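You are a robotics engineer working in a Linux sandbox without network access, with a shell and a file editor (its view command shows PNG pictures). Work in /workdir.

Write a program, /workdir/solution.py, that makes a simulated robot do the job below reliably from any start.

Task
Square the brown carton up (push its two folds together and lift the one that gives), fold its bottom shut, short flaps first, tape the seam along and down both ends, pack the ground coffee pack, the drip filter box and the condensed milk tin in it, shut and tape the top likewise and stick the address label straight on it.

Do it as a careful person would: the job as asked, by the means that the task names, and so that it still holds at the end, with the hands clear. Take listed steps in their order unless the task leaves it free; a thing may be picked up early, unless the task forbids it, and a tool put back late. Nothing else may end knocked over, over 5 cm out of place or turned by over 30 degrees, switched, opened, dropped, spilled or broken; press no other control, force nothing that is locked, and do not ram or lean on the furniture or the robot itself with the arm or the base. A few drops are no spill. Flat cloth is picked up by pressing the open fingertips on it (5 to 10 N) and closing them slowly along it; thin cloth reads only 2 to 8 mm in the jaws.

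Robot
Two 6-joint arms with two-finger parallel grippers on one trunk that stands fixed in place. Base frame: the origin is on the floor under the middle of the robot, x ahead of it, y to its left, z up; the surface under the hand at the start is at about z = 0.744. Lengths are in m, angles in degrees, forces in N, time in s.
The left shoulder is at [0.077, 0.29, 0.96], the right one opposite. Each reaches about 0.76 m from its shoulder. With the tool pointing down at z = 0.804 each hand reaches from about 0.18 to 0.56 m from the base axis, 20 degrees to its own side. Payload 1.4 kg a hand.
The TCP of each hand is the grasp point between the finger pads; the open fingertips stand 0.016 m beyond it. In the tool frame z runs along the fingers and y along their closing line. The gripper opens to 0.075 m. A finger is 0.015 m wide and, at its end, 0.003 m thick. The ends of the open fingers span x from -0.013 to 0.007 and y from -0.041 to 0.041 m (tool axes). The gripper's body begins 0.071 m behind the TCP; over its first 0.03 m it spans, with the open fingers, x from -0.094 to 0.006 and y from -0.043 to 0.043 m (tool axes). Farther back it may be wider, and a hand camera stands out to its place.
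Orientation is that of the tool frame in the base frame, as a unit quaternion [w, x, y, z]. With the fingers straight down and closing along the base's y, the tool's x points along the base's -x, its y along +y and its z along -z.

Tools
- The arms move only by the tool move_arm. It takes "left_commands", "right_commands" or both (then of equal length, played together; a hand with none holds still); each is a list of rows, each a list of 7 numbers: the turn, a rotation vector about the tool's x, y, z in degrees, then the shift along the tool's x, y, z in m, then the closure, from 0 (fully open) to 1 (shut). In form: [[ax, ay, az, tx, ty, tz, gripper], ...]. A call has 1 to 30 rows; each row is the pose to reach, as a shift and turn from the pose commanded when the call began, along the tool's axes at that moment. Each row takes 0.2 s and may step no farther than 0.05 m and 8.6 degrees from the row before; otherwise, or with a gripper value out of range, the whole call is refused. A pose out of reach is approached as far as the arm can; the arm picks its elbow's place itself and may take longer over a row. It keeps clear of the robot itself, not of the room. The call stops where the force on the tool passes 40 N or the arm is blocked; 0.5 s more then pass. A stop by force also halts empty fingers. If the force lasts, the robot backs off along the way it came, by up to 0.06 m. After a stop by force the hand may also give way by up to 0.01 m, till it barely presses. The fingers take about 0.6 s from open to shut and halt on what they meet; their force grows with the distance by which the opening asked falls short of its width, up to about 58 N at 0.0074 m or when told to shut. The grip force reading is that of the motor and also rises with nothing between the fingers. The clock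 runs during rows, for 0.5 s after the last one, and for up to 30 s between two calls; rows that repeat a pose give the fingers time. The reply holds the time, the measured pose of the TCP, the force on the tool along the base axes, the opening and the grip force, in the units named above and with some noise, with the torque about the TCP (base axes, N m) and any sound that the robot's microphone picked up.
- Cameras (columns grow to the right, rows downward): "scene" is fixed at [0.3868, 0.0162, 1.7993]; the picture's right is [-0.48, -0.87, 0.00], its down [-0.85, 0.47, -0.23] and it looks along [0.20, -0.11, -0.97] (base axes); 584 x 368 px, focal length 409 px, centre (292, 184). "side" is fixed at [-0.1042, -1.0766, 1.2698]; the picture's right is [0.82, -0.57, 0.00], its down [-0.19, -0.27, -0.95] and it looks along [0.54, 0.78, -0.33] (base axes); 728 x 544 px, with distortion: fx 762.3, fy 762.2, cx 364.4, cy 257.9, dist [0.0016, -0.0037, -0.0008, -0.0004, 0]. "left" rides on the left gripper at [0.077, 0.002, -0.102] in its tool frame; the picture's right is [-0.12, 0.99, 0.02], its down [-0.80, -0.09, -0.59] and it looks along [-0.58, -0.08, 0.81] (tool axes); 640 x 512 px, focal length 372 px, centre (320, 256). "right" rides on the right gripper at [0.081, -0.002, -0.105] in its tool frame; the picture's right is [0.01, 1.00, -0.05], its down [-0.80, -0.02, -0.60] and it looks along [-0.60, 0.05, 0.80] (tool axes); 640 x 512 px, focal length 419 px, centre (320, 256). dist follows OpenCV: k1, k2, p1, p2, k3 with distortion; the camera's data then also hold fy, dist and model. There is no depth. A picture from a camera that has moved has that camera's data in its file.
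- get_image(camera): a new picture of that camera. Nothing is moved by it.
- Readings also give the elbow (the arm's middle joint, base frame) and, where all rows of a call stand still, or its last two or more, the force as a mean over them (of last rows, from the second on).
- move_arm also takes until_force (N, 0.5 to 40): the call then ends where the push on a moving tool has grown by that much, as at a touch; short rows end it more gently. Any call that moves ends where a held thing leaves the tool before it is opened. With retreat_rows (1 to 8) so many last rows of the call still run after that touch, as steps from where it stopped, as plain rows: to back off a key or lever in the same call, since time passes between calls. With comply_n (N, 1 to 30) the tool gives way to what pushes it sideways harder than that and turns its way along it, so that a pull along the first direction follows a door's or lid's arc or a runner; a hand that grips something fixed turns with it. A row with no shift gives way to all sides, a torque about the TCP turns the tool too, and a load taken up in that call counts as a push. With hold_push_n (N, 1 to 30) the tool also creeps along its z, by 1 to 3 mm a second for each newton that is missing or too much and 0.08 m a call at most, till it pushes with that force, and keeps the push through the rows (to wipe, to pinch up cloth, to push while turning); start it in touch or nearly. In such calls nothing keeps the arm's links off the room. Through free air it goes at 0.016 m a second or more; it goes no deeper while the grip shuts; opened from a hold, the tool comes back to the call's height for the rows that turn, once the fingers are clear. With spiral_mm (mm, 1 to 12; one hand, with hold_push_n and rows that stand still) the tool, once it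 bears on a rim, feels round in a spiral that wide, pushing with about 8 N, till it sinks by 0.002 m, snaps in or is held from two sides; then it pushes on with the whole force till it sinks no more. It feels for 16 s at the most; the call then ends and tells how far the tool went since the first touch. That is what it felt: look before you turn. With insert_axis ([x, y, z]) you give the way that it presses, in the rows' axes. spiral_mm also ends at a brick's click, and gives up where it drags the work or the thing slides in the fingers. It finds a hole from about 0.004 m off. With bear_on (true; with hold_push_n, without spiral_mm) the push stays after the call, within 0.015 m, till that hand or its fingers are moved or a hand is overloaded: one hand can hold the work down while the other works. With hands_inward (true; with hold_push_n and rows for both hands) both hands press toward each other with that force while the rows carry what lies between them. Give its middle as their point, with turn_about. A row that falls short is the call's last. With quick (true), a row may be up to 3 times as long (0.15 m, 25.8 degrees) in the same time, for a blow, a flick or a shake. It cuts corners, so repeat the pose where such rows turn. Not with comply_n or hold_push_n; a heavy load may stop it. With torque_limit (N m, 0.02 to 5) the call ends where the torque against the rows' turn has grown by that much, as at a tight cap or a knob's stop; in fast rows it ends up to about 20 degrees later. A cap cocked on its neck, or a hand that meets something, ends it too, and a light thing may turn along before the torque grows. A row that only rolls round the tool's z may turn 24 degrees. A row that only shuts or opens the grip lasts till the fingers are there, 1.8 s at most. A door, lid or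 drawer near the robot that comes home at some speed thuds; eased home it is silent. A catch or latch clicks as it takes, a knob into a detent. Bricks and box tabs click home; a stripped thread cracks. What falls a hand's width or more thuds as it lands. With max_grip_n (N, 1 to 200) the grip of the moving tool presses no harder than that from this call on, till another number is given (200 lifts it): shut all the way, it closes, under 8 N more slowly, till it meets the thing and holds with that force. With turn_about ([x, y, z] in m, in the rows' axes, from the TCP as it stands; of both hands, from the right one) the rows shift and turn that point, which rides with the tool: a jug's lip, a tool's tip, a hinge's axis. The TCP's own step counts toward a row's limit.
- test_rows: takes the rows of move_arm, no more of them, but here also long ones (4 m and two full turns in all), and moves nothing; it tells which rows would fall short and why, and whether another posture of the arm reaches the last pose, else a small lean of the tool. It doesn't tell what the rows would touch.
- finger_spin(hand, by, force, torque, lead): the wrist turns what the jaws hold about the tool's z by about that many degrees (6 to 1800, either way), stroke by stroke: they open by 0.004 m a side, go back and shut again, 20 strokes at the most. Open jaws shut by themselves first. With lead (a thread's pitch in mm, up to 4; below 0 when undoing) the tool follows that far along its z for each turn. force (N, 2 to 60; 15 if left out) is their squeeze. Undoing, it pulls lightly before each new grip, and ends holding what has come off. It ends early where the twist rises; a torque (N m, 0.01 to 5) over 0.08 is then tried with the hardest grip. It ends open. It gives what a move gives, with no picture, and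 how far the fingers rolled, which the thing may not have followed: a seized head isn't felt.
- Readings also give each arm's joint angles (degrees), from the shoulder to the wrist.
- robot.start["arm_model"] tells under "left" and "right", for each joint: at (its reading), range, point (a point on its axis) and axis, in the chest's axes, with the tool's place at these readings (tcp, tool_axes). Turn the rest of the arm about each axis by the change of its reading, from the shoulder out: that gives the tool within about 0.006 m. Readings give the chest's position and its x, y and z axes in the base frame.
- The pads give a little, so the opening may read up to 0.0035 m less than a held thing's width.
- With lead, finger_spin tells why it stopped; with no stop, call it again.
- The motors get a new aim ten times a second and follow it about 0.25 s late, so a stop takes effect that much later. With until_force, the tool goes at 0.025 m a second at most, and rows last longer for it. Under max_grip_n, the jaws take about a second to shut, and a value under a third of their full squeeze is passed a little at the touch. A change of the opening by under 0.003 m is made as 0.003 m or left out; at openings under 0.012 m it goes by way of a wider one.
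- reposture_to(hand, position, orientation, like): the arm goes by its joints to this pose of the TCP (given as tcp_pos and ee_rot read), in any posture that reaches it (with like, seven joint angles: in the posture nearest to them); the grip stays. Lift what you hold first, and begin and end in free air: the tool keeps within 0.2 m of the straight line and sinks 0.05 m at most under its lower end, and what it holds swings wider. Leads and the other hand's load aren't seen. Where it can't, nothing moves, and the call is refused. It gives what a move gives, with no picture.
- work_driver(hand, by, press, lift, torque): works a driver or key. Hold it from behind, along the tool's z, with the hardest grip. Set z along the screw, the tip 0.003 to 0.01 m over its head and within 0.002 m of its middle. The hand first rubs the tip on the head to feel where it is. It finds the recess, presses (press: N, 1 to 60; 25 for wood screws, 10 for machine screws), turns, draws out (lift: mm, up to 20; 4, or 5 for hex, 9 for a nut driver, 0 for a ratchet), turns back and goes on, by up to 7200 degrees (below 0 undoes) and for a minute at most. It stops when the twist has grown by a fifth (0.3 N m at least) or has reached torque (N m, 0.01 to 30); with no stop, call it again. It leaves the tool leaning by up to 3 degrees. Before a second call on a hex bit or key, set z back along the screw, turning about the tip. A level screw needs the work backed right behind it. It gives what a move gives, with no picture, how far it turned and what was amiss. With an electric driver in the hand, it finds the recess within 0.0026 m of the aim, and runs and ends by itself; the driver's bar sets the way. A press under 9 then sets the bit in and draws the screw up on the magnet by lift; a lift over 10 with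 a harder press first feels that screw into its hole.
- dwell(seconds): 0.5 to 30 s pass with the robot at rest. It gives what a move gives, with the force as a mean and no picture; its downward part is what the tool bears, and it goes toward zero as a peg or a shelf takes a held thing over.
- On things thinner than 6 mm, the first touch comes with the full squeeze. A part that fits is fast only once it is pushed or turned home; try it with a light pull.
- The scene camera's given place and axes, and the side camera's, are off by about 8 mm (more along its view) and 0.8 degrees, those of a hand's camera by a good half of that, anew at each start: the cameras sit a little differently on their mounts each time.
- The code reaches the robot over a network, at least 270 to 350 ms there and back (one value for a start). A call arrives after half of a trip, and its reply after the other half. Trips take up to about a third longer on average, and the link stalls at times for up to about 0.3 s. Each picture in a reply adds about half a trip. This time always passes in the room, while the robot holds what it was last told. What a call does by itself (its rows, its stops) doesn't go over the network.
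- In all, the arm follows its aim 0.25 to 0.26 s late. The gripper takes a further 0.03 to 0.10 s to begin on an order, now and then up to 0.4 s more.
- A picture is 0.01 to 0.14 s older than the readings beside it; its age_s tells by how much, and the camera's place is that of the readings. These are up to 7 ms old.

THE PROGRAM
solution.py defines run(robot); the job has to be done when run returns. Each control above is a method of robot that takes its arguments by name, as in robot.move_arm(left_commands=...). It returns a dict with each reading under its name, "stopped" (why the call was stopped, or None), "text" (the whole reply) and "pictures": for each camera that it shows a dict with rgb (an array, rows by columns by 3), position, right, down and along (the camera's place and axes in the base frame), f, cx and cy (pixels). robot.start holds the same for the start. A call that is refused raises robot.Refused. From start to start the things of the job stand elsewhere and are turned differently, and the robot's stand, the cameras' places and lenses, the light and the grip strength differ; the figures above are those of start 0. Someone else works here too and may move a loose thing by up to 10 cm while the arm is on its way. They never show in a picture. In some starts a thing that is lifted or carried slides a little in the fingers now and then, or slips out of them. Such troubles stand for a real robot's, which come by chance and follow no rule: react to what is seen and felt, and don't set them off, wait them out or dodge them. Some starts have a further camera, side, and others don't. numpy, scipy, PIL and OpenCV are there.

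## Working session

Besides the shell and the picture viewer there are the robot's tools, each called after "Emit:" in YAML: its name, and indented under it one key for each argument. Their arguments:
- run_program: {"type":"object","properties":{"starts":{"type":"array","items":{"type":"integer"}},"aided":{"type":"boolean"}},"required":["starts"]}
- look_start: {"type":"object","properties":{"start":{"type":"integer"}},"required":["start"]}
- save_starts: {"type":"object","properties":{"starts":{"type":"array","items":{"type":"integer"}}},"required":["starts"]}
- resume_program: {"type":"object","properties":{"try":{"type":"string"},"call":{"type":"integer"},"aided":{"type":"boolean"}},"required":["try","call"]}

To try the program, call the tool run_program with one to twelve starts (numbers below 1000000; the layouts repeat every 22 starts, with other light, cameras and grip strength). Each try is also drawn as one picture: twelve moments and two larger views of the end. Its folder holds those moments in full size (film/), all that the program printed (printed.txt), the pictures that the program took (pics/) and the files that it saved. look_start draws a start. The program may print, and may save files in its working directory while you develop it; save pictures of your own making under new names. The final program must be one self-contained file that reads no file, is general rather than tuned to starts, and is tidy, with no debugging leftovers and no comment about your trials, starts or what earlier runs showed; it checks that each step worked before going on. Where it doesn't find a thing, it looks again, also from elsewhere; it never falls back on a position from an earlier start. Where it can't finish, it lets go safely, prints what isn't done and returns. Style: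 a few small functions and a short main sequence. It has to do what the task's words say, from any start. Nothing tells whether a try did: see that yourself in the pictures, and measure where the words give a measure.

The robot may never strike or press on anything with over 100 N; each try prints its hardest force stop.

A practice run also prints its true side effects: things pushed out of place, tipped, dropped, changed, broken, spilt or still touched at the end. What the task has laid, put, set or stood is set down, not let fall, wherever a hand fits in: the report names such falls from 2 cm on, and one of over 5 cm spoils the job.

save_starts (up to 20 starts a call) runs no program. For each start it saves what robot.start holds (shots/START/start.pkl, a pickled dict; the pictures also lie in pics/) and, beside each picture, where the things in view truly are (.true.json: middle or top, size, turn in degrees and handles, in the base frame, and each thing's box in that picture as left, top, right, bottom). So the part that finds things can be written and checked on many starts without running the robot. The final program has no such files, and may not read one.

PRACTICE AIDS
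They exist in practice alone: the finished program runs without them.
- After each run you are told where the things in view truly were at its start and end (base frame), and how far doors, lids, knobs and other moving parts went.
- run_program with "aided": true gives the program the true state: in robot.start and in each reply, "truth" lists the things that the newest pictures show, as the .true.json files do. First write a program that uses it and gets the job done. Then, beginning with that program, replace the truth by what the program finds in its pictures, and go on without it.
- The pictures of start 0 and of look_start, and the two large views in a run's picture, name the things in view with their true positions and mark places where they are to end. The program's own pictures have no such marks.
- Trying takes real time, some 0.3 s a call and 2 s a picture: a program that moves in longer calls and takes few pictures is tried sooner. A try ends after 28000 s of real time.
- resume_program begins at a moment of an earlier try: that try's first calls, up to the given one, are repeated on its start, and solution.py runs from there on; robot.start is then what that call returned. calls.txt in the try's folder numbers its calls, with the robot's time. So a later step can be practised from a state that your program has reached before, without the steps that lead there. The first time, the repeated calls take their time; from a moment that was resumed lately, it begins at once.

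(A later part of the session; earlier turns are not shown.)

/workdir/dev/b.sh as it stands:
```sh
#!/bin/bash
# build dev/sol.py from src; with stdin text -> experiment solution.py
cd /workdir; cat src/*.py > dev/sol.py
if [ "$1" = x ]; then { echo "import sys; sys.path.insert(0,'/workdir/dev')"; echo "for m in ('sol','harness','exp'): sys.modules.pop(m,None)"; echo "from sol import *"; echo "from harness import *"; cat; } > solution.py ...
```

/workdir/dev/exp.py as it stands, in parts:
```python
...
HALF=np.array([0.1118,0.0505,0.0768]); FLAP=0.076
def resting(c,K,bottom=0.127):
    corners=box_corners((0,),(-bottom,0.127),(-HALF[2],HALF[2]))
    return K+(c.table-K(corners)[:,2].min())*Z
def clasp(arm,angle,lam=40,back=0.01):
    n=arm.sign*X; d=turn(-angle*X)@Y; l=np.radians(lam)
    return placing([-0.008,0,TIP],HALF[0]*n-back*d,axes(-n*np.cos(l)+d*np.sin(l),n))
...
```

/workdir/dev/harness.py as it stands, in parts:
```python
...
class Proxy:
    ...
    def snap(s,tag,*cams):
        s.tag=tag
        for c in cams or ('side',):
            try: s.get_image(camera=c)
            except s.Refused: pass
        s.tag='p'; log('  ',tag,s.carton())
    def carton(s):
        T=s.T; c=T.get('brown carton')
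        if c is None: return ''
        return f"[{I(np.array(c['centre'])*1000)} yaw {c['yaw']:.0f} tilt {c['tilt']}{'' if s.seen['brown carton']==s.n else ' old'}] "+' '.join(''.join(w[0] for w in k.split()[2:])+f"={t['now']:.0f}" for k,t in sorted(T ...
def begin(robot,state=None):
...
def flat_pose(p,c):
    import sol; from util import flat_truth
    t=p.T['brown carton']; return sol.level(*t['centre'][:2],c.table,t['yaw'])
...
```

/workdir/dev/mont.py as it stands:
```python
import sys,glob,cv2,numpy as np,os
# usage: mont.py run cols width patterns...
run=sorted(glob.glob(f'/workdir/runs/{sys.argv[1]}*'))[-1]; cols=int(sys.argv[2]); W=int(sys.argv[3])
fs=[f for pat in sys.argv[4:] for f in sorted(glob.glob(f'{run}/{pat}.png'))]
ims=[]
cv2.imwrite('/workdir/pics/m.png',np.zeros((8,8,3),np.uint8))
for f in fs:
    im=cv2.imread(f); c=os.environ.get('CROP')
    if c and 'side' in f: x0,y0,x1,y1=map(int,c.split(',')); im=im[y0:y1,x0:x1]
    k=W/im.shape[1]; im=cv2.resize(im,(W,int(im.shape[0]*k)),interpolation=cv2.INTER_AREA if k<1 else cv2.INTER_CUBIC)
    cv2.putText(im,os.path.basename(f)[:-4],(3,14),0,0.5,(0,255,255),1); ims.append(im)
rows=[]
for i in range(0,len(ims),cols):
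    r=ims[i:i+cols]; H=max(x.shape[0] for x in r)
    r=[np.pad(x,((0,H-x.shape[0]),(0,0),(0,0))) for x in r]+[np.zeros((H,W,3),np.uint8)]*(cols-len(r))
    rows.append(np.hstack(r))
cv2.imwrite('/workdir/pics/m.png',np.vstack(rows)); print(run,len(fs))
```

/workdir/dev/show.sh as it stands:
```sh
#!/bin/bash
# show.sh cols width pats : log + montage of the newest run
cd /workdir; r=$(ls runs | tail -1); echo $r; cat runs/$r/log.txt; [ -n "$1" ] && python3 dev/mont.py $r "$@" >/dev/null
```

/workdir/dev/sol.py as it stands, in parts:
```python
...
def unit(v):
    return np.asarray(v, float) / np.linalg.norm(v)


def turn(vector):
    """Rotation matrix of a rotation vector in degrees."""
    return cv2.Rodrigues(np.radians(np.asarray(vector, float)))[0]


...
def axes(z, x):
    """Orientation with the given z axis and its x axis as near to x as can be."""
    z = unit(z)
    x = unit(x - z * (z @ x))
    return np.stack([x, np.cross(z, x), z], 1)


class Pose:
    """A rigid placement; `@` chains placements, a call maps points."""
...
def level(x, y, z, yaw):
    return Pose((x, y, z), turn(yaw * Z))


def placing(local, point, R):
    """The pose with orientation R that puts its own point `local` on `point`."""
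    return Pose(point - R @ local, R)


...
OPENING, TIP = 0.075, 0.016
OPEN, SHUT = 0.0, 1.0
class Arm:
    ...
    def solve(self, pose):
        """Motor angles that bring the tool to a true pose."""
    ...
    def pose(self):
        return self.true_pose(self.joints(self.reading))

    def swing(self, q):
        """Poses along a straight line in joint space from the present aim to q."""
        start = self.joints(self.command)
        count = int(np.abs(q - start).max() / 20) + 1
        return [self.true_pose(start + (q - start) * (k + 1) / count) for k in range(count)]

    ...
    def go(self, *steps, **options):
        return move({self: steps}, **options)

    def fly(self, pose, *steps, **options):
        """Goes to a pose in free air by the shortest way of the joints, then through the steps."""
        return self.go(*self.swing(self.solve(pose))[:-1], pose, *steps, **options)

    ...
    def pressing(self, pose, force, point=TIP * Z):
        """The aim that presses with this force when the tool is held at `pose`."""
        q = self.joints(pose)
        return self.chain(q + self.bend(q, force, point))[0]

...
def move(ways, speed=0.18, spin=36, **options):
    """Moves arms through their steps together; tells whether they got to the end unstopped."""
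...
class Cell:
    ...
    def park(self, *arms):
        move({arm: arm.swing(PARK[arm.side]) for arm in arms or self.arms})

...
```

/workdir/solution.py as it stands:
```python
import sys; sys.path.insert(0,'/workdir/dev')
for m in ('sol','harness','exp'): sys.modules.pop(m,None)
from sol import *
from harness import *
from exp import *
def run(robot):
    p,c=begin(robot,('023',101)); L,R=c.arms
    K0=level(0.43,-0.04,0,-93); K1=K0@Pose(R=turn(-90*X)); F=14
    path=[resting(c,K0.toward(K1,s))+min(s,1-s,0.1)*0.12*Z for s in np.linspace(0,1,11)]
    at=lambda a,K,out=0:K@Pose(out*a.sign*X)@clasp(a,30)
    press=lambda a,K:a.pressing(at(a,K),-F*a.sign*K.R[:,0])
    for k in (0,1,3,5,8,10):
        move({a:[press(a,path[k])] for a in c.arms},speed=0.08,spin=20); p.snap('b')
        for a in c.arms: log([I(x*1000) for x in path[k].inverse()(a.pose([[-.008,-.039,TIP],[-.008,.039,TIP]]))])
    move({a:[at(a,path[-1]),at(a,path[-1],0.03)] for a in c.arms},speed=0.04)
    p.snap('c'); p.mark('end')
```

```bash
cd /workdir && CROP=130,80,600,450 dev/show.sh 4 380 '[01]*'
```

```text
025_start3
#102 l 421,86,823 d=19,26,-10/10 F=0,16,-3 g=74 | r 410,-164,828 d=14,-25,-11/10 F=-1,-16,0 g=75
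   b [428,-37,751 yaw -91 tilt 0] lbf=2 lw=89 rbf=1
['-108,-32,-34', '-107,8,32']
['107,10,38', '107,-29,-29']
#104 l 431,84,872 d=22,27,-3/10 F=0,11,-3 g=75 | r 420,-165,871 d=22,-26,-3/10 F=0,-10,-1 g=75
   b [443,-38,751 yaw -92 tilt 0] lbf=2 lw=90 rbf=2
['-108,-22,-20', '-106,12,51']
['107,15,50', '108,-19,-20']
#106 l 435,78,903 d=21,20,-7/9 F=0,10,-1 g=74 | r 428,-167,902 d=23,-28,-8/11 F=0,-11,-2 g=75
   b [437,-21,759 yaw -91 tilt 4] lbf=1 lw=76 rbf=2
['-102,-23,-20', '-100,10,51']
['108,15,52', '110,-17,-19']
#108 l 435,77,921 d=14,19,-10/8 F=-3,11,1 g=74 | r 440,-160,929 d=28,-21,-1/11 F=-3,-12,0 g=75
   b [424,1,779 yaw -87 tilt 12] lbf=1 lw=64 rbf=7
['-101,-29,-24', '-98,5,46']
['100,9,66', '104,-19,-7']
#110 l 437,77,918 d=2,20,-14/7 F=-6,12,1 g=75 | r 442,-163,914 d=17,-23,-17/11 F=-3,-11,-1 g=75
   b [377,61,820 yaw -84 tilt 34] bbf=-4 ftf=7 lbf=1 ltf=-4 lw=39 rbf=8
['-101,-31,-30', '-99,7,38']
['102,12,55', '107,-18,-17']
#112 l 446,59,897 d=4,2,-1/2 F=-5,1,0 g=74 | r 438,-142,895 d=3,-3,-3/2 F=-5,0,0 g=75
   b [371,82,751 yaw -69 tilt 0] ftf=1 lw=46
['-84,-42,-26', '-79,-5,43']
['82,-4,46', '86,-40,-23']
#114 l 460,113,882 d=16,-6,-1/4 F=-9,-2,-1 g=74 | r 443,-197,879 d=1,2,1/1 F=-5,0,0 g=75
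   c [371,85,751 yaw -68 tilt 0] ftf=1 lw=43
MARK end 115
```

View /workdir/pics/m.png

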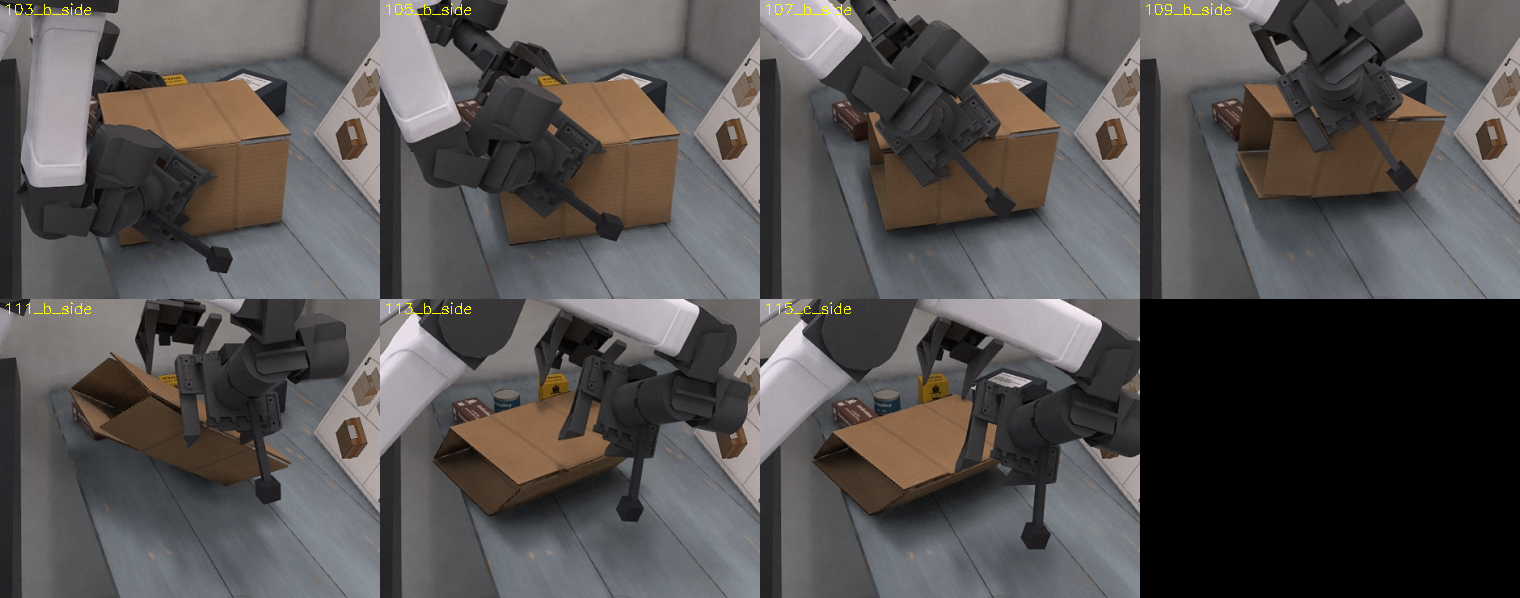

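```bash
cd /workdir && dev/b.sh x <<'E'
from exp import *
def run(robot):
    p,c=begin(robot,('023',94)); L,R=c.arms
    K=resting(c,level(0.3585,0.009,0,-87))
    at=lambda a,K,out=0:K@Pose(out*a.sign*X)@clasp(a,95)
    press=lambda a,K,F:a.pressing(at(a,K),-F*a.sign*K.R[:,0])
    for F,h in ((7,0.01),(7,0.02),(7,0.02),(12,0.02),(12,0.035),(12,0.035),(12,0.035)):
        move({a:[press(a,K+h*Z,F),OPEN] for a in c.arms},speed=0.02); p.snap('b')
E
```

```text
(no output)
```

Emit:
resume_program:
  try: "023_start3"
  call: 94
  aided: true

```text
start 3: the program ran to its end; ended at 192 s after 14 calls; force stops 0; side effects: parcel phin broken; parcel right is still touched; parcel left is still touched; picture: runs/026_start3/film.png
truly, at the start (base frame, m): brown carton middle [0.365, -0.091, 0.751], turned -83.0 degrees; ground coffee pack middle [0.311, 0.262, 0.77], turned -73.0 degrees; brown carton inside top [0.32, -0.096, 0.827], turned -83.0 degrees; drip filter box middle [0.309, 0.133, 0.784], turned -24.0 degrees; condensed milk tin middle [0.382, 0.287, 0.777], turned -39.0 degrees; address label middle [0.615, 0.224, 0.824], turned -56.0 degrees; brown carton left bottom flap middle [0.276, -0.066, 0.757], turned to 0.0 degrees (shut 90.0, open 0.0); brown carton front bottom flap middle [0.276, -0.102, 0.751], turned to 0.0 degrees (shut 90.0, open 0.0); brown carton left wall middle [0.36, -0.056, 0.757], turned to 2.0 degrees (shut 90.0, open 0.0); brown carton left top flap middle [0.445, -0.046, 0.757], turned to 0.0 degrees (shut 90.0, open 0.0); brown carton back bottom flap middle [0.295, -0.251, 0.76], turned to 0.0 degrees (shut 90.0, open 0.0); brown carton front top flap middle [0.453, -0.08, 0.751], turned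 to 0.0 degrees (shut 90.0, open 0.0); brown carton back wall middle [0.383, -0.24, 0.76], turned to 178.0 degrees (shut 90.0, open 0.0); brown carton right bottom flap middle [0.303, -0.285, 0.753], turned to -0.0 degrees (shut 90.0, open 0.0); brown carton right wall middle [0.387, -0.275, 0.753], turned to 2.0 degrees (shut 90.0, open 0.0); brown carton back top flap middle [0.471, -0.229, 0.76], turned to 0.0 degrees (shut 90.0, open 0.0)
truly, at the end (base frame, m): brown carton middle [0.357, 0.022, 0.77], turned -87.0 degrees; ground coffee pack middle [0.311, 0.262, 0.77], turned -73.0 degrees; drip filter box middle [0.487, 0.308, 0.784], turned 1.0 degrees; condensed milk tin middle [0.382, 0.287, 0.777], turned -39.0 degrees; address label middle [0.615, 0.224, 0.824], turned -56.0 degrees; brown carton right wall middle [0.365, -0.097, 0.866], turned to 72.9 degrees (shut 90.0, open 0.0); brown carton left wall middle [0.351, 0.123, 0.827], turned to 72.9 degrees (shut 90.0, open 0.0); brown carton right bottom flap middle [0.28, -0.102, 0.865], turned to -0.0 degrees (shut 90.0, open 0.0); brown carton right top flap middle [0.449, -0.092, 0.865], turned to -0.0 degrees (shut 90.0, open 0.0); brown carton left top flap middle [0.436, 0.128, 0.827], turned to 0.0 degrees (shut 90.0, open 0.0); brown carton left bottom flap middle [0.267, 0.118, 0.827], turned to 0.0 degrees (shut 90.0, open 0.0); brown carton back wall middle [0.359, 0.005, 0.923], turned to 107.1 degrees (shut 90.0, open 0.0); brown carton back bottom flap middle [0.27, -0.001, 0.923], turned to 0.0 degrees (shut 90.0, open 0.0); brown carton back top flap middle [0.447, 0.01, 0.923], turned to 0.0 degrees (shut 90.0, open 0.0); brown carton front top flap middle [0.446, 0.027, 0.77],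 turned to 0.0 degrees (shut 90.0, open 0.0); brown carton front bottom flap middle [0.269, 0.017, 0.77], turned to 0.1 degrees (shut 90.0, open 0.0)
truly, parts that move: brown carton left bottom flap turns from 90 (shut) to 0 (open) degrees: 0 at the start, 0 to 0 on the way, 0 at the end; brown carton front bottom flap turns from 90 (shut) to 0 (open) degrees: 0 at the start, 0 to 0.1 on the way, 0.1 at the end; brown carton left wall turns from 90 (shut) to 0 (open) degrees: 2 at the start, 2 to 83.7 on the way, 72.9 at the end; brown carton left top flap turns from 90 (shut) to 0 (open) degrees: 0 at the start, 0 to 0 on the way, 0 at the end; brown carton back bottom flap turns from 90 (shut) to 0 (open) degrees: 0 at the start, 0 to 0 on the way, 0 at the end; brown carton front top flap turns from 90 (shut) to 0 (open) degrees: 0 at the start, 0 to 0 on the way, 0 at the end; brown carton back wall turns from 90 (shut) to 0 (open) degrees: 178 at the start, 96.3 to 178 on the way, 107.1 at the end; brown carton right bottom flap turns from 90 (shut) to 0 (open) degrees: -0 at the start, -0 to -0 on the way, -0 at the end
```

```bash
cd /workdir && CROP=130,80,600,450 dev/show.sh
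```

```text
026_start3
#95 l 355,136,845 d=1,11,-9/4 F=0,7,-3 g=74 | r 366,-117,845 d=1,-11,-9/4 F=-2,-7,-1 g=75
   b [357,19,756 yaw -87 tilt 3] lw=81
#97 l 356,135,855 d=3,11,-9/4 F=0,4,-3 g=74 | r 366,-117,854 d=1,-11,-10/4 F=1,-4,-3 g=75
   b [357,19,761 yaw -87 tilt 5] lw=78
#99 l 356,135,855 d=3,11,-9/4 F=0,5,-1 g=74 | r 366,-117,854 d=1,-11,-10/4 F=1,-5,-2 g=75
   b [357,19,761 yaw -87 tilt 5] lw=78
#101 l 357,134,857 d=3,18,-14/7 F=3,10,-1 g=74 | r 365,-116,856 d=2,-20,-14/7 F=5,-11,-1 g=75
   b [357,19,762 yaw -87 tilt 6] lw=78
#103 l 358,132,872 d=4,17,-14/7 F=-1,7,-2 g=74 | r 366,-114,872 d=3,-17,-13/6 F=2,-10,-2 g=75
   b [358,22,770 yaw -87 tilt 10] lw=73
#105 l 358,132,872 d=4,17,-14/7 F=-1,9,-2 g=74 | r 366,-113,872 d=3,-17,-13/6 F=2,-10,-2 g=75
   b [357,22,770 yaw -87 tilt 10] lw=73
#107 l 358,132,872 d=4,17,-14/7 F=-1,9,-1 g=74 | r 366,-113,872 d=3,-17,-13/6 F=1,-10,-2 g=75
   b [357,22,770 yaw -87 tilt 10] lw=73
```

```bash
cd /workdir && dev/b.sh x <<'E'
from exp import *
def run(robot):
    p,c=begin(robot,('014','clear')); L,R=c.arms
    for a in (L,R):
        for k,(lam,f) in enumerate(((40,-1),(25,-1),(0,1),(25,1),(40,1))):
            C=flat_pose(p,c); S=C([0.075,0.03,0.0127]); out=unit((S-a.shoulder)*[1,1,0]); side=np.cross(Z,out)*a.sign
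            Rm=turn(lam*f*np.cross(Z,side))@axes(-Z,side)
            pt=[-0.003+0.006*f*(lam>0),0,TIP]; P=placing(pt,S,Rm); d=C.R[:,1]*(1 if k%2==0 else -1)*(1 if a is L else -1)
            a.fly(P+0.06*Z,OPEN,P+0.02*Z); a.go(P,a.pressing(P,-11*Z,pt),speed=0.03); b=p.carton()
            a.go(a.pressing(P+0.03*d,-11*Z,pt),speed=0.03); log('>>',a.side,lam,f,round(Rm[2,0],2),b,p.carton())
            a.go(P+0.03*d+0.05*Z,speed=0.08)
        c.park(a)
E
python3 dev/dry.py
```

```text
LIMIT call 64 left rows [11 23] of 24 joint [2 3]
LOW call 64 left -0.039
LIMIT call 65 left rows [ 0 10] of 12 joint [2 3]
LOW call 65 left -0.059
LIMIT call 67 left rows [1 6] of 7 joint [2 3]
LOW call 67 left -0.068
LIMIT call 68 left rows [0 5] of 6 joint [2 3]
LOW call 68 left -0.027
LIMIT call 69 left rows [0 8] of 9 joint [2]
LIMIT call 72 left rows [2 5] of 7 joint [2]
LIMIT call 75 left rows [0 4] of 5 joint [2]
LIMIT call 76 left rows [0 7] of 9 joint [2]
LIMIT call 80 left rows [3 5] of 6 joint [2 3]
LIMIT call 81 left rows [0 8] of 9 joint [2]
LOW call 81 left -0.003
LIMIT call 83 left rows [0 4] of 5 joint [2 3]
LOW call 83 left 0.005
LIMIT call 84 left rows [0 2] of 20 joint [2 3]
dry ok 105
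```

Emit:
resume_program:
  try: "014_start3"
  call: 63
  aided: true

```text
start 3: the program ran to its end; ended at 191 s after 42 calls; force stops 0; side effects: parcel phin broken; picture: runs/027_start3/film.png
truly, at the start (base frame, m): brown carton middle [0.365, -0.091, 0.751], turned -83.0 degrees; ground coffee pack middle [0.311, 0.262, 0.77], turned -73.0 degrees; brown carton inside top [0.32, -0.096, 0.827], turned -83.0 degrees; drip filter box middle [0.309, 0.133, 0.784], turned -24.0 degrees; condensed milk tin middle [0.382, 0.287, 0.777], turned -39.0 degrees; address label middle [0.615, 0.224, 0.824], turned -56.0 degrees; brown carton left bottom flap middle [0.276, -0.066, 0.757], turned to 0.0 degrees (shut 90.0, open 0.0); brown carton front bottom flap middle [0.276, -0.102, 0.751], turned to 0.0 degrees (shut 90.0, open 0.0); brown carton left wall middle [0.36, -0.056, 0.757], turned to 2.0 degrees (shut 90.0, open 0.0); brown carton left top flap middle [0.445, -0.046, 0.757], turned to 0.0 degrees (shut 90.0, open 0.0); brown carton back bottom flap middle [0.295, -0.251, 0.76], turned to 0.0 degrees (shut 90.0, open 0.0); brown carton front top flap middle [0.453, -0.08, 0.751], turned to 0.0 degrees (shut 90.0, open 0.0); brown carton back wall middle [0.383, -0.24, 0.76], turned to 178.0 degrees (shut 90.0, open 0.0); brown carton right bottom flap middle [0.303, -0.285, 0.753], turned to -0.0 degrees (shut 90.0, open 0.0); brown carton right wall middle [0.387, -0.275, 0.753], turned to 2.0 degrees (shut 90.0, open 0.0); brown carton back top flap middle [0.471, -0.229, 0.76], turned to 0.0 degrees (shut 90.0, open 0.0)
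truly, at the end (base frame, m): brown carton middle [0.332, -0.044, 0.751], turned -89.0 degrees; ground coffee pack middle [0.311, 0.262, 0.77], turned -73.0 degrees; brown carton inside top [0.288, -0.045, 0.827], turned -89.0 degrees; drip filter box middle [0.487, 0.308, 0.784], turned 1.0 degrees; condensed milk tin middle [0.382, 0.287, 0.777], turned -39.0 degrees; address label middle [0.615, 0.224, 0.824], turned -56.0 degrees; brown carton left top flap middle [0.416, -0.007, 0.757], turned to 0.0 degrees (shut 90.0, open 0.0); brown carton front top flap middle [0.421, -0.042, 0.751], turned to 0.1 degrees (shut 90.0, open 0.0); brown carton left wall middle [0.331, -0.009, 0.757], turned to 2.0 degrees (shut 90.0, open 0.0); brown carton left bottom flap middle [0.246, -0.011, 0.757], turned to 0.0 degrees (shut 90.0, open 0.0); brown carton front bottom flap middle [0.243, -0.046, 0.751], turned to 0.1 degrees (shut 90.0, open 0.0); label feeder middle [0.636, 0.239, 0.786], turned -56.0 degrees; brown carton back top flap middle [0.424, -0.192, 0.759], turned to 0.5 degrees (shut 90.0, open 0.0); brown carton right bottom flap middle [0.252, -0.231, 0.753], turned to -0.0 degrees (shut 90.0, open 0.0); brown carton back bottom flap middle [0.247, -0.196, 0.76], turned to 0.0 degrees (shut 90.0, open 0.0); brown carton back wall middle [0.336, -0.194, 0.76], turned to 178.0 degrees (shut 90.0, open 0.0)
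truly, parts that move: brown carton left bottom flap turns from 90 (shut) to 0 (open) degrees: 0 at the start, 0 to 0 on the way, 0 at the end; brown carton front bottom flap turns from 90 (shut) to 0 (open) degrees: 0 at the start, 0 to 0.1 on the way, 0.1 at the end; brown carton left wall turns from 90 (shut) to 0 (open) degrees: 2 at the start, 2 to 2 on the way, 2 at the end; brown carton left top flap turns from 90 (shut) to 0 (open) degrees: 0 at the start, 0 to 0 on the way, 0 at the end; brown carton back bottom flap turns from 90 (shut) to 0 (open) degrees: 0 at the start, 0 to 0 on the way, 0 at the end; brown carton front top flap turns from 90 (shut) to 0 (open) degrees: 0 at the start, 0 to 0.1 on the way, 0.1 at the end; brown carton back wall turns from 90 (shut) to 0 (open) degrees: 178 at the start, 178 to 178 on the way, 178 at the end; brown carton right bottom flap turns from 90 (shut) to 0 (open) degrees: -0 at the start, -0 to -0 on the way, -0 at the end
```

```bash
cd /workdir && dev/show.sh | grep -B2 '>>' | grep -v '^--'
```

```text
#65 l 438,16,995 d=38,75,176/29 F=-1,-1,-2 g=75 left hand out of reach, approached as far as the arm can: row 2 (row 2: the arm would meet
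#66 l 436,17,990 d=42,56,166/21 F=5,-3,-1 g=75 left hand out of reach, approached as far as the arm can: row 1 (row 1: the arm would meet
>> left 40 -1 0.64 [361,-33,751 yaw -87 tilt 0] lw=2 [361,-33,751 yaw -87 tilt 0] lw=2
#69 l 436,17,990 d=29,95,153/19 F=4,-3,0 g=75 left hand out of reach, approached as far as the arm can: row 1 (row 1: the arm would meet
#70 l 436,17,990 d=55,83,153/17 F=5,-3,-1 g=75 left hand out of reach, approached as far as the arm can: row 1 (row 1: the arm would meet
>> left 25 -1 0.42 [361,-33,751 yaw -87 tilt 0] lw=2 [361,-33,751 yaw -87 tilt 0] lw=2
#73 l 436,17,990 d=44,100,144/20 F=5,-3,-1 g=75 left hand out of reach, approached as far as the arm can: row 1 (row 1: the arm would meet
#74 l 436,17,990 d=27,83,155/21 F=6,-3,-1 g=75 left hand out of reach, approached as far as the arm can: row 1 (row 1: the arm would meet
>> left 0 1 0.0 [361,-33,751 yaw -87 tilt 0] lw=2 [361,-33,751 yaw -87 tilt 0] lw=2
#77 l 436,17,990 d=67,106,137/32 F=5,-2,-1 g=75 left hand out of reach, approached as far as the arm can: row 1 (row 1: the arm would meet
#78 l 436,17,990 d=90,99,139/29 F=6,-3,0 g=75 left hand out of reach, approached as far as the arm can: row 1 (row 1: the arm would meet
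>> left 25 1 -0.42 [361,-33,751 yaw -87 tilt 0] lw=2 [361,-33,751 yaw -87 tilt 0] lw=2
#81 l 436,17,990 d=71,110,138/40 F=5,-2,0 g=75 left hand out of reach, approached as far as the arm can: row 1 (row 1: the arm would meet
#82 l 436,17,990 d=63,92,146/37 F=4,-2,-1 g=75 left hand out of reach, approached as far as the arm can: row 1 (row 1: the arm would meet
>> left 40 1 -0.64 [361,-33,751 yaw -87 tilt 0] lw=2 [361,-33,751 yaw -87 tilt 0] lw=2
#86 r 397,-112,771 d=-1,9,17/5 F=4,1,12 g=75
#87 r 371,-111,772 d=2,11,16/5 F=7,-2,11 g=75
>> right 40 -1 0.64 [362,-33,752 yaw -87 tilt 1] lw=2 [339,-33,753 yaw -89 tilt 1] lw=2
#90 r 367,-110,772 d=-2,9,11/4 F=1,1,12 g=75
#91 r 384,-111,773 d=-15,7,13/5 F=-7,0,9 g=75
>> right 25 -1 0.42 [336,-36,751 yaw -88 tilt 0] lw=2 [348,-35,751 yaw -87 tilt 0] lw=2
#94 r 382,-110,771 d=1,5,7/2 F=-1,-2,13 g=75
#95 r 374,-109,773 d=22,8,8/5 F=7,-2,18 g=74
>> right 0 1 0.0 [355,-37,751 yaw -88 tilt 0] lw=2 [355,-37,751 yaw -88 tilt 0] lw=2
#98 r 371,-108,772 d=4,2,7/1 F=2,2,18 g=75
#99 r 376,-110,775 d=-20,-3,11/5 F=-10,2,28 g=74
>> right 25 1 -0.42 [343,-39,751 yaw -87 tilt 0] lw=2 [343,-39,751 yaw -87 tilt 0] lw=2
#102 r 377,-104,771 d=5,-2,11/3 F=0,1,18 g=75
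#103 r 361,-108,773 d=19,-5,12/7 F=5,2,16 g=74
>> right 40 1 -0.64 [350,-39,751 yaw -87 tilt 0] lw=2 [341,-45,751 yaw -88 tilt 0] lw=2
```

```bash
cd /workdir && dev/b.sh x <<'E'
from exp import *
def run(robot):
    p,c=begin(robot,('023',93)); L,R=c.arms
    K=resting(c,level(0.3585,0.009,0,-87))
    for g,lam,off in ((0,40,0),(0,40,0),(0,30,0),(0,48,0),(.5,40,0),(1,40,0),(0,40,0.015),(0,40,0)):
        at=lambda a,K,out=0:K@Pose(out*a.sign*X+off*Y)@clasp(a,95,lam)
        press=lambda a,K,F:a.pressing(at(a,K),-F*a.sign*K.R[:,0])
        move({a:[at(a,K,0.015),g,g,at(a,K),press(a,K,9)] for a in c.arms},speed=0.03)
        move({a:[press(a,K+0.015*Z,9)] for a in c.arms},speed=0.02); p.snap('b','scene')
        log('>>',g,lam,off,p.T['brown carton left wall']['centre'],p.T['brown carton right wall']['centre'],p.carton())
        move({a:[press(a,K,9),at(a,K,0.015)] for a in c.arms},speed=0.03)
E
python3 dev/dry.py
```

```text
dry ok 125
```

Emit:
resume_program:
  try: "023_start3"
  call: 93
  aided: true

```text
start 3: the program ran to its end; ended at 241 s after 32 calls; force stops 0; side effects: parcel phin broken; picture: runs/028_start3/film.png
truly, at the start (base frame, m): brown carton middle [0.365, -0.091, 0.751], turned -83.0 degrees; ground coffee pack middle [0.311, 0.262, 0.77], turned -73.0 degrees; brown carton inside top [0.32, -0.096, 0.827], turned -83.0 degrees; drip filter box middle [0.309, 0.133, 0.784], turned -24.0 degrees; condensed milk tin middle [0.382, 0.287, 0.777], turned -39.0 degrees; address label middle [0.615, 0.224, 0.824], turned -56.0 degrees; brown carton left bottom flap middle [0.276, -0.066, 0.757], turned to 0.0 degrees (shut 90.0, open 0.0); brown carton front bottom flap middle [0.276, -0.102, 0.751], turned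 to 0.0 degrees (shut 90.0, open 0.0); brown carton left wall middle [0.36, -0.056, 0.757], turned to 2.0 degrees (shut 90.0, open 0.0); brown carton left top flap middle [0.445, -0.046, 0.757], turned to 0.0 degrees (shut 90.0, open 0.0); brown carton back bottom flap middle [0.295, -0.251, 0.76], turned to 0.0 degrees (shut 90.0, open 0.0); brown carton front top flap middle [0.453, -0.08, 0.751], turned to 0.0 degrees (shut 90.0, open 0.0); brown carton back wall middle [0.383, -0.24, 0.76], turned to 178.0 degrees (shut 90.0, open 0.0); brown carton right bottom flap middle [0.303, -0.285, 0.753], turned to -0.0 degrees (shut 90.0, open 0.0); brown carton right wall middle [0.387, -0.275, 0.753], turned to 2.0 degrees (shut 90.0, open 0.0); brown carton back top flap middle [0.471, -0.229, 0.76], turned to 0.0 degrees (shut 90.0, open 0.0)
truly, at the end (base frame, m): brown carton middle [0.344, 0.021, 0.751], turned -87.0 degrees; ground coffee pack middle [0.311, 0.262, 0.77], turned -73.0 degrees; brown carton inside top [0.299, 0.019, 0.827], turned -87.0 degrees; drip filter box middle [0.487, 0.308, 0.784], turned 1.0 degrees; condensed milk tin middle [0.382, 0.287, 0.777], turned -39.0 degrees; address label middle [0.615, 0.224, 0.824], turned -56.0 degrees; brown carton left wall middle [0.339, 0.122, 0.827], turned to 81.8 degrees (shut 90.0, open 0.0); brown carton right wall middle [0.35, -0.101, 0.827], turned to 81.8 degrees (shut 90.0, open 0.0); brown carton left top flap middle [0.423, 0.126, 0.827], turned to 1.5 degrees (shut 90.0, open 0.0); brown carton right top flap middle [0.435, -0.095, 0.827], turned to 1.5 degrees (shut 90.0, open 0.0); brown carton left bottom flap middle [0.254, 0.118, 0.827], turned to 0.0 degrees (shut 90.0, open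 0.0); brown carton right bottom flap middle [0.266, -0.106, 0.826], turned to -0.0 degrees (shut 90.0, open 0.0); brown carton back wall middle [0.345, 0.0, 0.903], turned to 98.2 degrees (shut 90.0, open 0.0); brown carton back top flap middle [0.434, 0.005, 0.903], turned to 0.0 degrees (shut 90.0, open 0.0); brown carton back bottom flap middle [0.256, -0.005, 0.903], turned to 0.0 degrees (shut 90.0, open 0.0); brown carton front top flap middle [0.433, 0.026, 0.751], turned to 0.6 degrees (shut 90.0, open 0.0)
truly, parts that move: brown carton left bottom flap turns from 90 (shut) to 0 (open) degrees: 0 at the start, 0 to 0 on the way, 0 at the end; brown carton front bottom flap turns from 90 (shut) to 0 (open) degrees: 0 at the start, 0 to 0.1 on the way, 0.1 at the end; brown carton left wall turns from 90 (shut) to 0 (open) degrees: 2 at the start, 2 to 89 on the way, 81.8 at the end; brown carton left top flap turns from 90 (shut) to 0 (open) degrees: 0 at the start, 0 to 2.4 on the way, 1.5 at the end; brown carton back bottom flap turns from 90 (shut) to 0 (open) degrees: 0 at the start, 0 to 0 on the way, 0 at the end; brown carton front top flap turns from 90 (shut) to 0 (open) degrees: 0 at the start, 0 to 0.6 on the way, 0.6 at the end; brown carton back wall turns from 90 (shut) to 0 (open) degrees: 178 at the start, 91 to 178 on the way, 98.2 at the end; brown carton right bottom flap turns from 90 (shut) to 0 (open) degrees: -0 at the start, -0 to -0 on the way, -0 at the end
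```

```bash
cd /workdir && dev/show.sh | grep -B2 '>>' | grep -v '^--' | grep -v '^   b'
```

```text
#95 l 356,135,851 d=2,14,-11/5 F=0,7,-2 g=74 | r 365,-117,849 d=1,-15,-12/6 F=1,-7,-3 g=75
>> 0 40 0 [0.351, 0.123, 0.827] [0.364, -0.1, 0.842] [357,19,758 yaw -87 tilt 4] lw=80
#99 l 358,136,850 d=4,14,-12/5 F=0,8,-2 g=74 | r 366,-117,850 d=2,-15,-12/5 F=1,-7,-3 g=75
>> 0 40 0 [0.35, 0.123, 0.827] [0.364, -0.1, 0.84] [357,20,757 yaw -87 tilt 4] lw=80
#103 l 356,130,852 d=4,5,-6/2 F=1,3,-1 g=74 | r 365,-112,850 d=2,-6,-8/3 F=0,-4,-3 g=75
>> 0 30 0 [0.35, 0.119, 0.826] [0.36, -0.099, 0.876] [354,25,776 yaw -87 tilt 13] lw=65
#107 l 353,139,850 d=-2,21,-15/7 F=0,9,-4 g=74 | r 365,-114,854 d=0,-15,-10/5 F=2,-9,-3 g=75
>> 0 48 0 [0.342, 0.125, 0.839] [0.358, -0.098, 0.838] [350,15,762 yaw -86 tilt 0] ltf=2 lw=89 rtf=2
#111 l 358,135,850 d=4,14,-12/5 F=0,9,-2 g=38 | r 365,-116,849 d=1,-14,-12/5 F=2,-9,-2 g=38
>> 0.5 40 0 [0.341, 0.122, 0.827] [0.354, -0.101, 0.845] [347,19,760 yaw -87 tilt 5] ltf=1 lw=79 rtf=2
#115 l 357,135,850 d=3,14,-12/5 F=0,9,-2 g=0 | r 366,-116,850 d=1,-14,-11/5 F=0,-9,-3 g=0
>> 1 40 0 [0.341, 0.122, 0.827] [0.353, -0.1, 0.844] [347,19,759 yaw -87 tilt 5] ltf=1 lw=79 rtf=1
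#119 l 372,136,849 d=3,14,-13/5 F=0,8,-2 g=74 | r 382,-115,849 d=3,-14,-12/5 F=1,-8,-4 g=75
>> 0 40 0.015 [0.34, 0.123, 0.827] [0.352, -0.1, 0.841] [345,21,758 yaw -87 tilt 4] ltf=2 lw=79 rtf=3
#123 l 357,136,850 d=3,14,-12/5 F=0,9,-3 g=74 | r 365,-116,850 d=1,-14,-11/5 F=1,-8,-3 g=75
>> 0 40 0 [0.339, 0.123, 0.827] [0.352, -0.1, 0.84] [345,21,757 yaw -87 tilt 4] ltf=2 lw=79 rtf=2
```

```bash
cd /workdir && dev/b.sh x <<'E'
from exp import *
def run(robot):
    p,c=begin(robot,('014','clear')); L,R=c.arms; a=R
    for k,(x,y) in enumerate(((-0.035,0),(0.02,0),(0.075,0),(0.01,0.085),(0.075,0.085),(0.01,-0.07))):
        C=flat_pose(p,c); S=C([x,y,0.011]); out=unit((S-a.shoulder)*[1,1,0]); side=np.cross(Z,out)*a.sign
        Rm=turn(-25*np.cross(Z,side))@axes(-Z,side)
        pt=[-0.009,0,TIP]; P=placing(pt,S,Rm); d=C.R[:,0]*(1 if k%2==0 else -1)
        a.fly(P+0.06*Z,SHUT,P+0.02*Z); a.go(P,a.pressing(P,-11*Z,pt),speed=0.03); p.snap('b','scene'); b=p.carton(); s=a.pose.p
        a.go(a.pressing(P+0.04*d,-11*Z,pt),speed=0.03); p.snap('b','scene'); log('>>',x,y,I((a.pose.p-s)*1000),I(a.force),b,p.carton())
        a.go(P+0.04*d+0.05*Z,speed=0.08)
E
python3 dev/dry.py
```

```text
dry ok 99
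```

Emit:
resume_program:
  try: "014_start3"
  call: 63
  aided: true

```text
start 3: the program ran to its end; ended at 178 s after 36 calls; force stops 0; side effects: parcel phin broken; picture: runs/029_start3/film.png
truly, at the start (base frame, m): brown carton middle [0.365, -0.091, 0.751], turned -83.0 degrees; ground coffee pack middle [0.311, 0.262, 0.77], turned -73.0 degrees; brown carton inside top [0.32, -0.096, 0.827], turned -83.0 degrees; drip filter box middle [0.309, 0.133, 0.784], turned -24.0 degrees; condensed milk tin middle [0.382, 0.287, 0.777], turned -39.0 degrees; address label middle [0.615, 0.224, 0.824], turned -56.0 degrees; brown carton left bottom flap middle [0.276, -0.066, 0.757], turned to 0.0 degrees (shut 90.0, open 0.0); brown carton front bottom flap middle [0.276, -0.102, 0.751], turned to 0.0 degrees (shut 90.0, open 0.0); brown carton left wall middle [0.36, -0.056, 0.757], turned to 2.0 degrees (shut 90.0, open 0.0); brown carton left top flap middle [0.445, -0.046, 0.757], turned to 0.0 degrees (shut 90.0, open 0.0); brown carton back bottom flap middle [0.295, -0.251, 0.76], turned to 0.0 degrees (shut 90.0, open 0.0); brown carton front top flap middle [0.453, -0.08, 0.751], turned to 0.0 degrees (shut 90.0, open 0.0); brown carton back wall middle [0.383, -0.24, 0.76], turned to 178.0 degrees (shut 90.0, open 0.0); brown carton right bottom flap middle [0.303, -0.285, 0.753], turned to -0.0 degrees (shut 90.0, open 0.0); brown carton right wall middle [0.387, -0.275, 0.753], turned to 2.0 degrees (shut 90.0, open 0.0); brown carton back top flap middle [0.471, -0.229, 0.76], turned to 0.0 degrees (shut 90.0, open 0.0)
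truly, at the end (base frame, m): brown carton middle [0.335, -0.045, 0.751], turned -82.0 degrees; ground coffee pack middle [0.311, 0.262, 0.77], turned -73.0 degrees; brown carton inside top [0.291, -0.051, 0.827], turned -82.0 degrees; drip filter box middle [0.487, 0.308, 0.784], turned 1.0 degrees; condensed milk tin middle [0.382, 0.287, 0.777], turned -39.0 degrees; address label middle [0.615, 0.224, 0.824], turned -56.0 degrees; brown carton front bottom flap middle [0.247, -0.057, 0.751], turned to -0.2 degrees (shut 90.0, open 0.0); brown carton left bottom flap middle [0.246, -0.022, 0.757], turned to 0.6 degrees (shut 90.0, open 0.0); brown carton left wall middle [0.33, -0.01, 0.757], turned to 2.0 degrees (shut 90.0, open 0.0); brown carton back bottom flap middle [0.268, -0.206, 0.76], turned to 0.0 degrees (shut 90.0, open 0.0); brown carton left top flap middle [0.415, 0.002, 0.757], turned to 0.4 degrees (shut 90.0, open 0.0); brown carton front top flap middle [0.423, -0.033, 0.751], turned to 0.0 degrees (shut 90.0, open 0.0); brown carton back wall middle [0.356, -0.193, 0.76], turned to 178.0 degrees (shut 90.0, open 0.0); brown carton right bottom flap middle [0.277, -0.24, 0.753], turned to -0.0 degrees (shut 90.0, open 0.0); brown carton right wall middle [0.361, -0.228, 0.753], turned to 2.0 degrees (shut 90.0, open 0.0); brown carton back top flap middle [0.444, -0.181, 0.759], turned to 0.5 degrees (shut 90.0, open 0.0)
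truly, parts that move: brown carton left bottom flap turns from 90 (shut) to 0 (open) degrees: 0 at the start, 0 to 0.6 on the way, 0.6 at the end; brown carton front bottom flap turns from 90 (shut) to 0 (open) degrees: 0 at the start, -0.2 to 0.1 on the way, -0.2 at the end; brown carton left wall turns from 90 (shut) to 0 (open) degrees: 2 at the start, 2 to 2 on the way, 2 at the end; brown carton left top flap turns from 90 (shut) to 0 (open) degrees: 0 at the start, 0 to 0.4 on the way, 0.4 at the end; brown carton back bottom flap turns from 90 (shut) to 0 (open) degrees: 0 at the start, 0 to 0 on the way, 0 at the end; brown carton front top flap turns from 90 (shut) to 0 (open) degrees: 0 at the start, 0 to 0 on the way, 0 at the end; brown carton back wall turns from 90 (shut) to 0 (open) degrees: 178 at the start, 178 to 178 on the way, 178 at the end; brown carton right bottom flap turns from 90 (shut) to 0 (open) degrees: -0 at the start, -0 to -0 on the way, -0 at the end
```

```bash
cd /workdir && dev/show.sh | grep '>>'
```

```text
>> -0.035 0 2,-30,1 2,6,7 [361,-33,751 yaw -87 tilt 0] lw=2 [363,-59,751 yaw -86 tilt 0] lw=2
>> 0.02 0 -9,31,0 0,-8,15 [365,-66,751 yaw -86 tilt 0] lw=2 [355,-37,751 yaw -86 tilt 0] lw=2
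>> 0.075 0 3,-34,0 1,4,7 [355,-36,751 yaw -86 tilt 0] lw=2 [350,-67,751 yaw -80 tilt 0] lw=2
>> 0.01 0.085 -11,31,0 -3,-7,15 [350,-72,751 yaw -80 tilt 0] lw=2 [339,-45,751 yaw -79 tilt 0] lw=2
>> 0.075 0.085 6,-31,0 -5,3,7 [339,-45,751 yaw -79 tilt 0] lw=2 [345,-70,751 yaw -80 tilt 0] lw=2
>> 0.01 -0.07 -13,31,0 1,-8,15 [349,-75,751 yaw -82 tilt 0] lw=2 [335,-45,751 yaw -82 tilt 0] lw=2
```

```bash
cd /workdir && dev/b.sh x <<'E'
from exp import *
def cl(arm,lam,f):
    n=arm.sign*X; d=turn(-95*X)@Y; l=np.radians(lam)
    return placing([-0.003+f*0.005,0,TIP],HALF[0]*n-0.01*d,axes(-n*np.cos(l)+d*np.sin(l),-f*n))
def run(robot):
    p,c=begin(robot,('023',93)); L,R=c.arms
    K=resting(c,level(0.3585,0.009,0,-87))
    for lam,F,f in (((40,40),20,-1),((44,44),9,-1),((48,40),9,-1),((40,48),9,-1),((55,55),9,-1),((40,40),9,1),((30,30),9,1)):
        at=lambda a,K,out=0:K@Pose(out*a.sign*X)@cl(a,lam[a is R],f)
        press=lambda a,K,F:a.pressing(at(a,K),-F*a.sign*K.R[:,0])
        if f==1 and lam[0]==40:
            move({a:[a.aim+0.06*a.sign*K.R[:,0]+0.2*Z] for a in c.arms})
            move({a:a.swing(a.solve(at(a,K,0.06)+0.2*Z))+[at(a,K,0.03)] for a in c.arms})
        move({a:[at(a,K,0.03),at(a,K),press(a,K,F)] for a in c.arms},speed=0.03)
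        move({a:[press(a,K+0.02*Z,F)] for a in c.arms},speed=0.02); p.snap('b','side','scene')
        log('>>',lam,F,f,p.T['brown carton left wall']['centre'],p.T['brown carton right wall']['centre'],p.carton())
        move({a:[press(a,K,F),at(a,K,0.03)] for a in c.arms},speed=0.03)
E
python3 dev/dry.py
```

```text
LIMIT call 119 right rows [5 5] of 6 joint [3]
LIMIT call 120 right rows [0 9] of 30 joint [3]
dry ok 131
```

Emit:
resume_program:
  try: "023_start3"
  call: 93
  aided: true

```text
start 3: the program ran to its end; ended at 253 s after 38 calls; force stops 0; side effects: parcel phin broken; parcel milk is still touched; picture: runs/030_start3/film.png
truly, at the start (base frame, m): brown carton middle [0.365, -0.091, 0.751], turned -83.0 degrees; ground coffee pack middle [0.311, 0.262, 0.77], turned -73.0 degrees; brown carton inside top [0.32, -0.096, 0.827], turned -83.0 degrees; drip filter box middle [0.309, 0.133, 0.784], turned -24.0 degrees; condensed milk tin middle [0.382, 0.287, 0.777], turned -39.0 degrees; address label middle [0.615, 0.224, 0.824], turned -56.0 degrees; brown carton left bottom flap middle [0.276, -0.066, 0.757], turned to 0.0 degrees (shut 90.0, open 0.0); brown carton front bottom flap middle [0.276, -0.102, 0.751], turned to 0.0 degrees (shut 90.0, open 0.0); brown carton left wall middle [0.36, -0.056, 0.757], turned to 2.0 degrees (shut 90.0, open 0.0); brown carton left top flap middle [0.445, -0.046, 0.757], turned to 0.0 degrees (shut 90.0, open 0.0); brown carton back bottom flap middle [0.295, -0.251, 0.76], turned to 0.0 degrees (shut 90.0, open 0.0); brown carton front top flap middle [0.453, -0.08, 0.751], turned to 0.0 degrees (shut 90.0, open 0.0); brown carton back wall middle [0.383, -0.24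, 0.76], turned to 178.0 degrees (shut 90.0, open 0.0); brown carton right bottom flap middle [0.303, -0.285, 0.753], turned to -0.0 degrees (shut 90.0, open 0.0); brown carton right wall middle [0.387, -0.275, 0.753], turned to 2.0 degrees (shut 90.0, open 0.0); brown carton back top flap middle [0.471, -0.229, 0.76], turned to 0.0 degrees (shut 90.0, open 0.0)
truly, at the end (base frame, m): brown carton middle [0.359, 0.058, 0.751], turned -88.0 degrees; ground coffee pack middle [0.311, 0.262, 0.77], turned -73.0 degrees; brown carton inside top [0.314, 0.056, 0.827], turned -88.0 degrees; drip filter box middle [0.487, 0.308, 0.784], turned 1.0 degrees; condensed milk tin middle [0.379, 0.304, 0.777], turned -32.0 degrees; address label middle [0.615, 0.224, 0.824], turned -56.0 degrees; brown carton left wall middle [0.356, 0.135, 0.82], turned to 62.5 degrees (shut 90.0, open 0.0); brown carton right wall middle [0.363, -0.089, 0.818], turned to 62.5 degrees (shut 90.0, open 0.0); brown carton left bottom flap middle [0.271, 0.132, 0.82], turned to 0.0 degrees (shut 90.0, open 0.0); brown carton left top flap middle [0.441, 0.137, 0.82], turned to 0.0 degrees (shut 90.0, open 0.0); brown carton right top flap middle [0.448, -0.086, 0.818], turned to -0.0 degrees (shut 90.0, open 0.0); brown carton right bottom flap middle [0.278, -0.091, 0.818], turned to -0.0 degrees (shut 90.0, open 0.0); brown carton back wall middle [0.361, -0.011, 0.888], turned to 117.5 degrees (shut 90.0, open 0.0); brown carton back top flap middle [0.449, -0.009, 0.888], turned to 0.0 degrees (shut 90.0, open 0.0); brown carton front bottom flap middle [0.27, 0.055, 0.751], turned to 0.1 degrees (shut 90.0, open 0.0); brown carton back bottom flap middle [0.272, -0.014, 0.888], turned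 to 0.0 degrees (shut 90.0, open 0.0)
truly, parts that move: brown carton left bottom flap turns from 90 (shut) to 0 (open) degrees: 0 at the start, 0 to 0 on the way, 0 at the end; brown carton front bottom flap turns from 90 (shut) to 0 (open) degrees: 0 at the start, 0 to 0.1 on the way, 0.1 at the end; brown carton left wall turns from 90 (shut) to 0 (open) degrees: 2 at the start, 2 to 90.6 on the way, 62.5 at the end; brown carton left top flap turns from 90 (shut) to 0 (open) degrees: 0 at the start, 0 to 0 on the way, 0 at the end; brown carton back bottom flap turns from 90 (shut) to 0 (open) degrees: 0 at the start, 0 to 0 on the way, 0 at the end; brown carton front top flap turns from 90 (shut) to 0 (open) degrees: 0 at the start, 0 to 1.2 on the way, 1.2 at the end; brown carton back wall turns from 90 (shut) to 0 (open) degrees: 178 at the start, 89.4 to 178 on the way, 117.5 at the end; brown carton right bottom flap turns from 90 (shut) to 0 (open) degrees: -0 at the start, -0 to -0 on the way, -0 at the end
```

```bash
cd /workdir && CROP=130,80,600,450 dev/show.sh 4 380 '*side' | grep -B2 '>>' | grep -v '^--' | grep -v '^   b'
```

```text
#95 l 359,133,855 d=5,31,-27/12 F=0,18,-2 g=74 | r 364,-114,855 d=4,-32,-25/12 F=1,-18,-2 g=75
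>> (40, 40) 20 -1 [0.351, 0.123, 0.827] [0.364, -0.099, 0.848] [357,19,761 yaw -86 tilt 5] lw=79
#100 l 357,136,855 d=3,17,-13/6 F=0,8,-2 g=74 | r 367,-116,857 d=2,-15,-11/5 F=0,-7,-3 g=75
>> (44, 44) 9 -1 [0.352, 0.124, 0.828] [0.367, -0.099, 0.846] [359,16,760 yaw -86 tilt 5] lw=82
#105 l 357,133,859 d=2,16,-11/5 F=1,7,-1 g=74 | r 366,-117,855 d=2,-15,-12/5 F=1,-7,-3 g=75
>> (48, 40) 9 -1 [0.352, 0.122, 0.827] [0.365, -0.1, 0.849] [358,19,762 yaw -87 tilt 6] lw=78
#110 l 355,137,854 d=1,16,-13/6 F=0,8,-3 g=74 | r 364,-116,857 d=-2,-18,-11/6 F=1,-8,-2 g=75
>> (40, 48) 9 -1 [0.349, 0.122, 0.828] [0.365, -0.101, 0.828] [357,11,751 yaw -86 tilt 0] lw=90
#115 l 350,144,855 d=-6,30,-18/9 F=0,18,-4 g=74 | r 362,-124,857 d=-5,-30,-12/9 F=5,-17,-1 g=75
>> (55, 55) 9 -1 [0.346, 0.124, 0.84] [0.362, -0.1, 0.842] [351,13,764 yaw -86 tilt 2] ftf=1 lw=88
#123 l 353,127,866 d=1,1,-3/1 F=1,2,-2 g=74 | r 364,-109,862 d=0,-2,-6/2 F=1,-2,-4 g=75
>> (40, 40) 9 1 [0.353, 0.122, 0.825] [0.364, -0.095, 0.875] [357,35,776 yaw -87 tilt 14] ftf=1 lw=59
#128 l 351,129,863 d=0,-1,0/0 F=2,1,-4 g=74 | r 364,-112,857 d=0,-1,-6/1 F=1,0,-4 g=75
>> (30, 30) 9 1 [0.355, 0.132, 0.821] [0.359, -0.088, 0.853] [357,55,768 yaw -89 tilt 9] ftf=1 lw=55
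```

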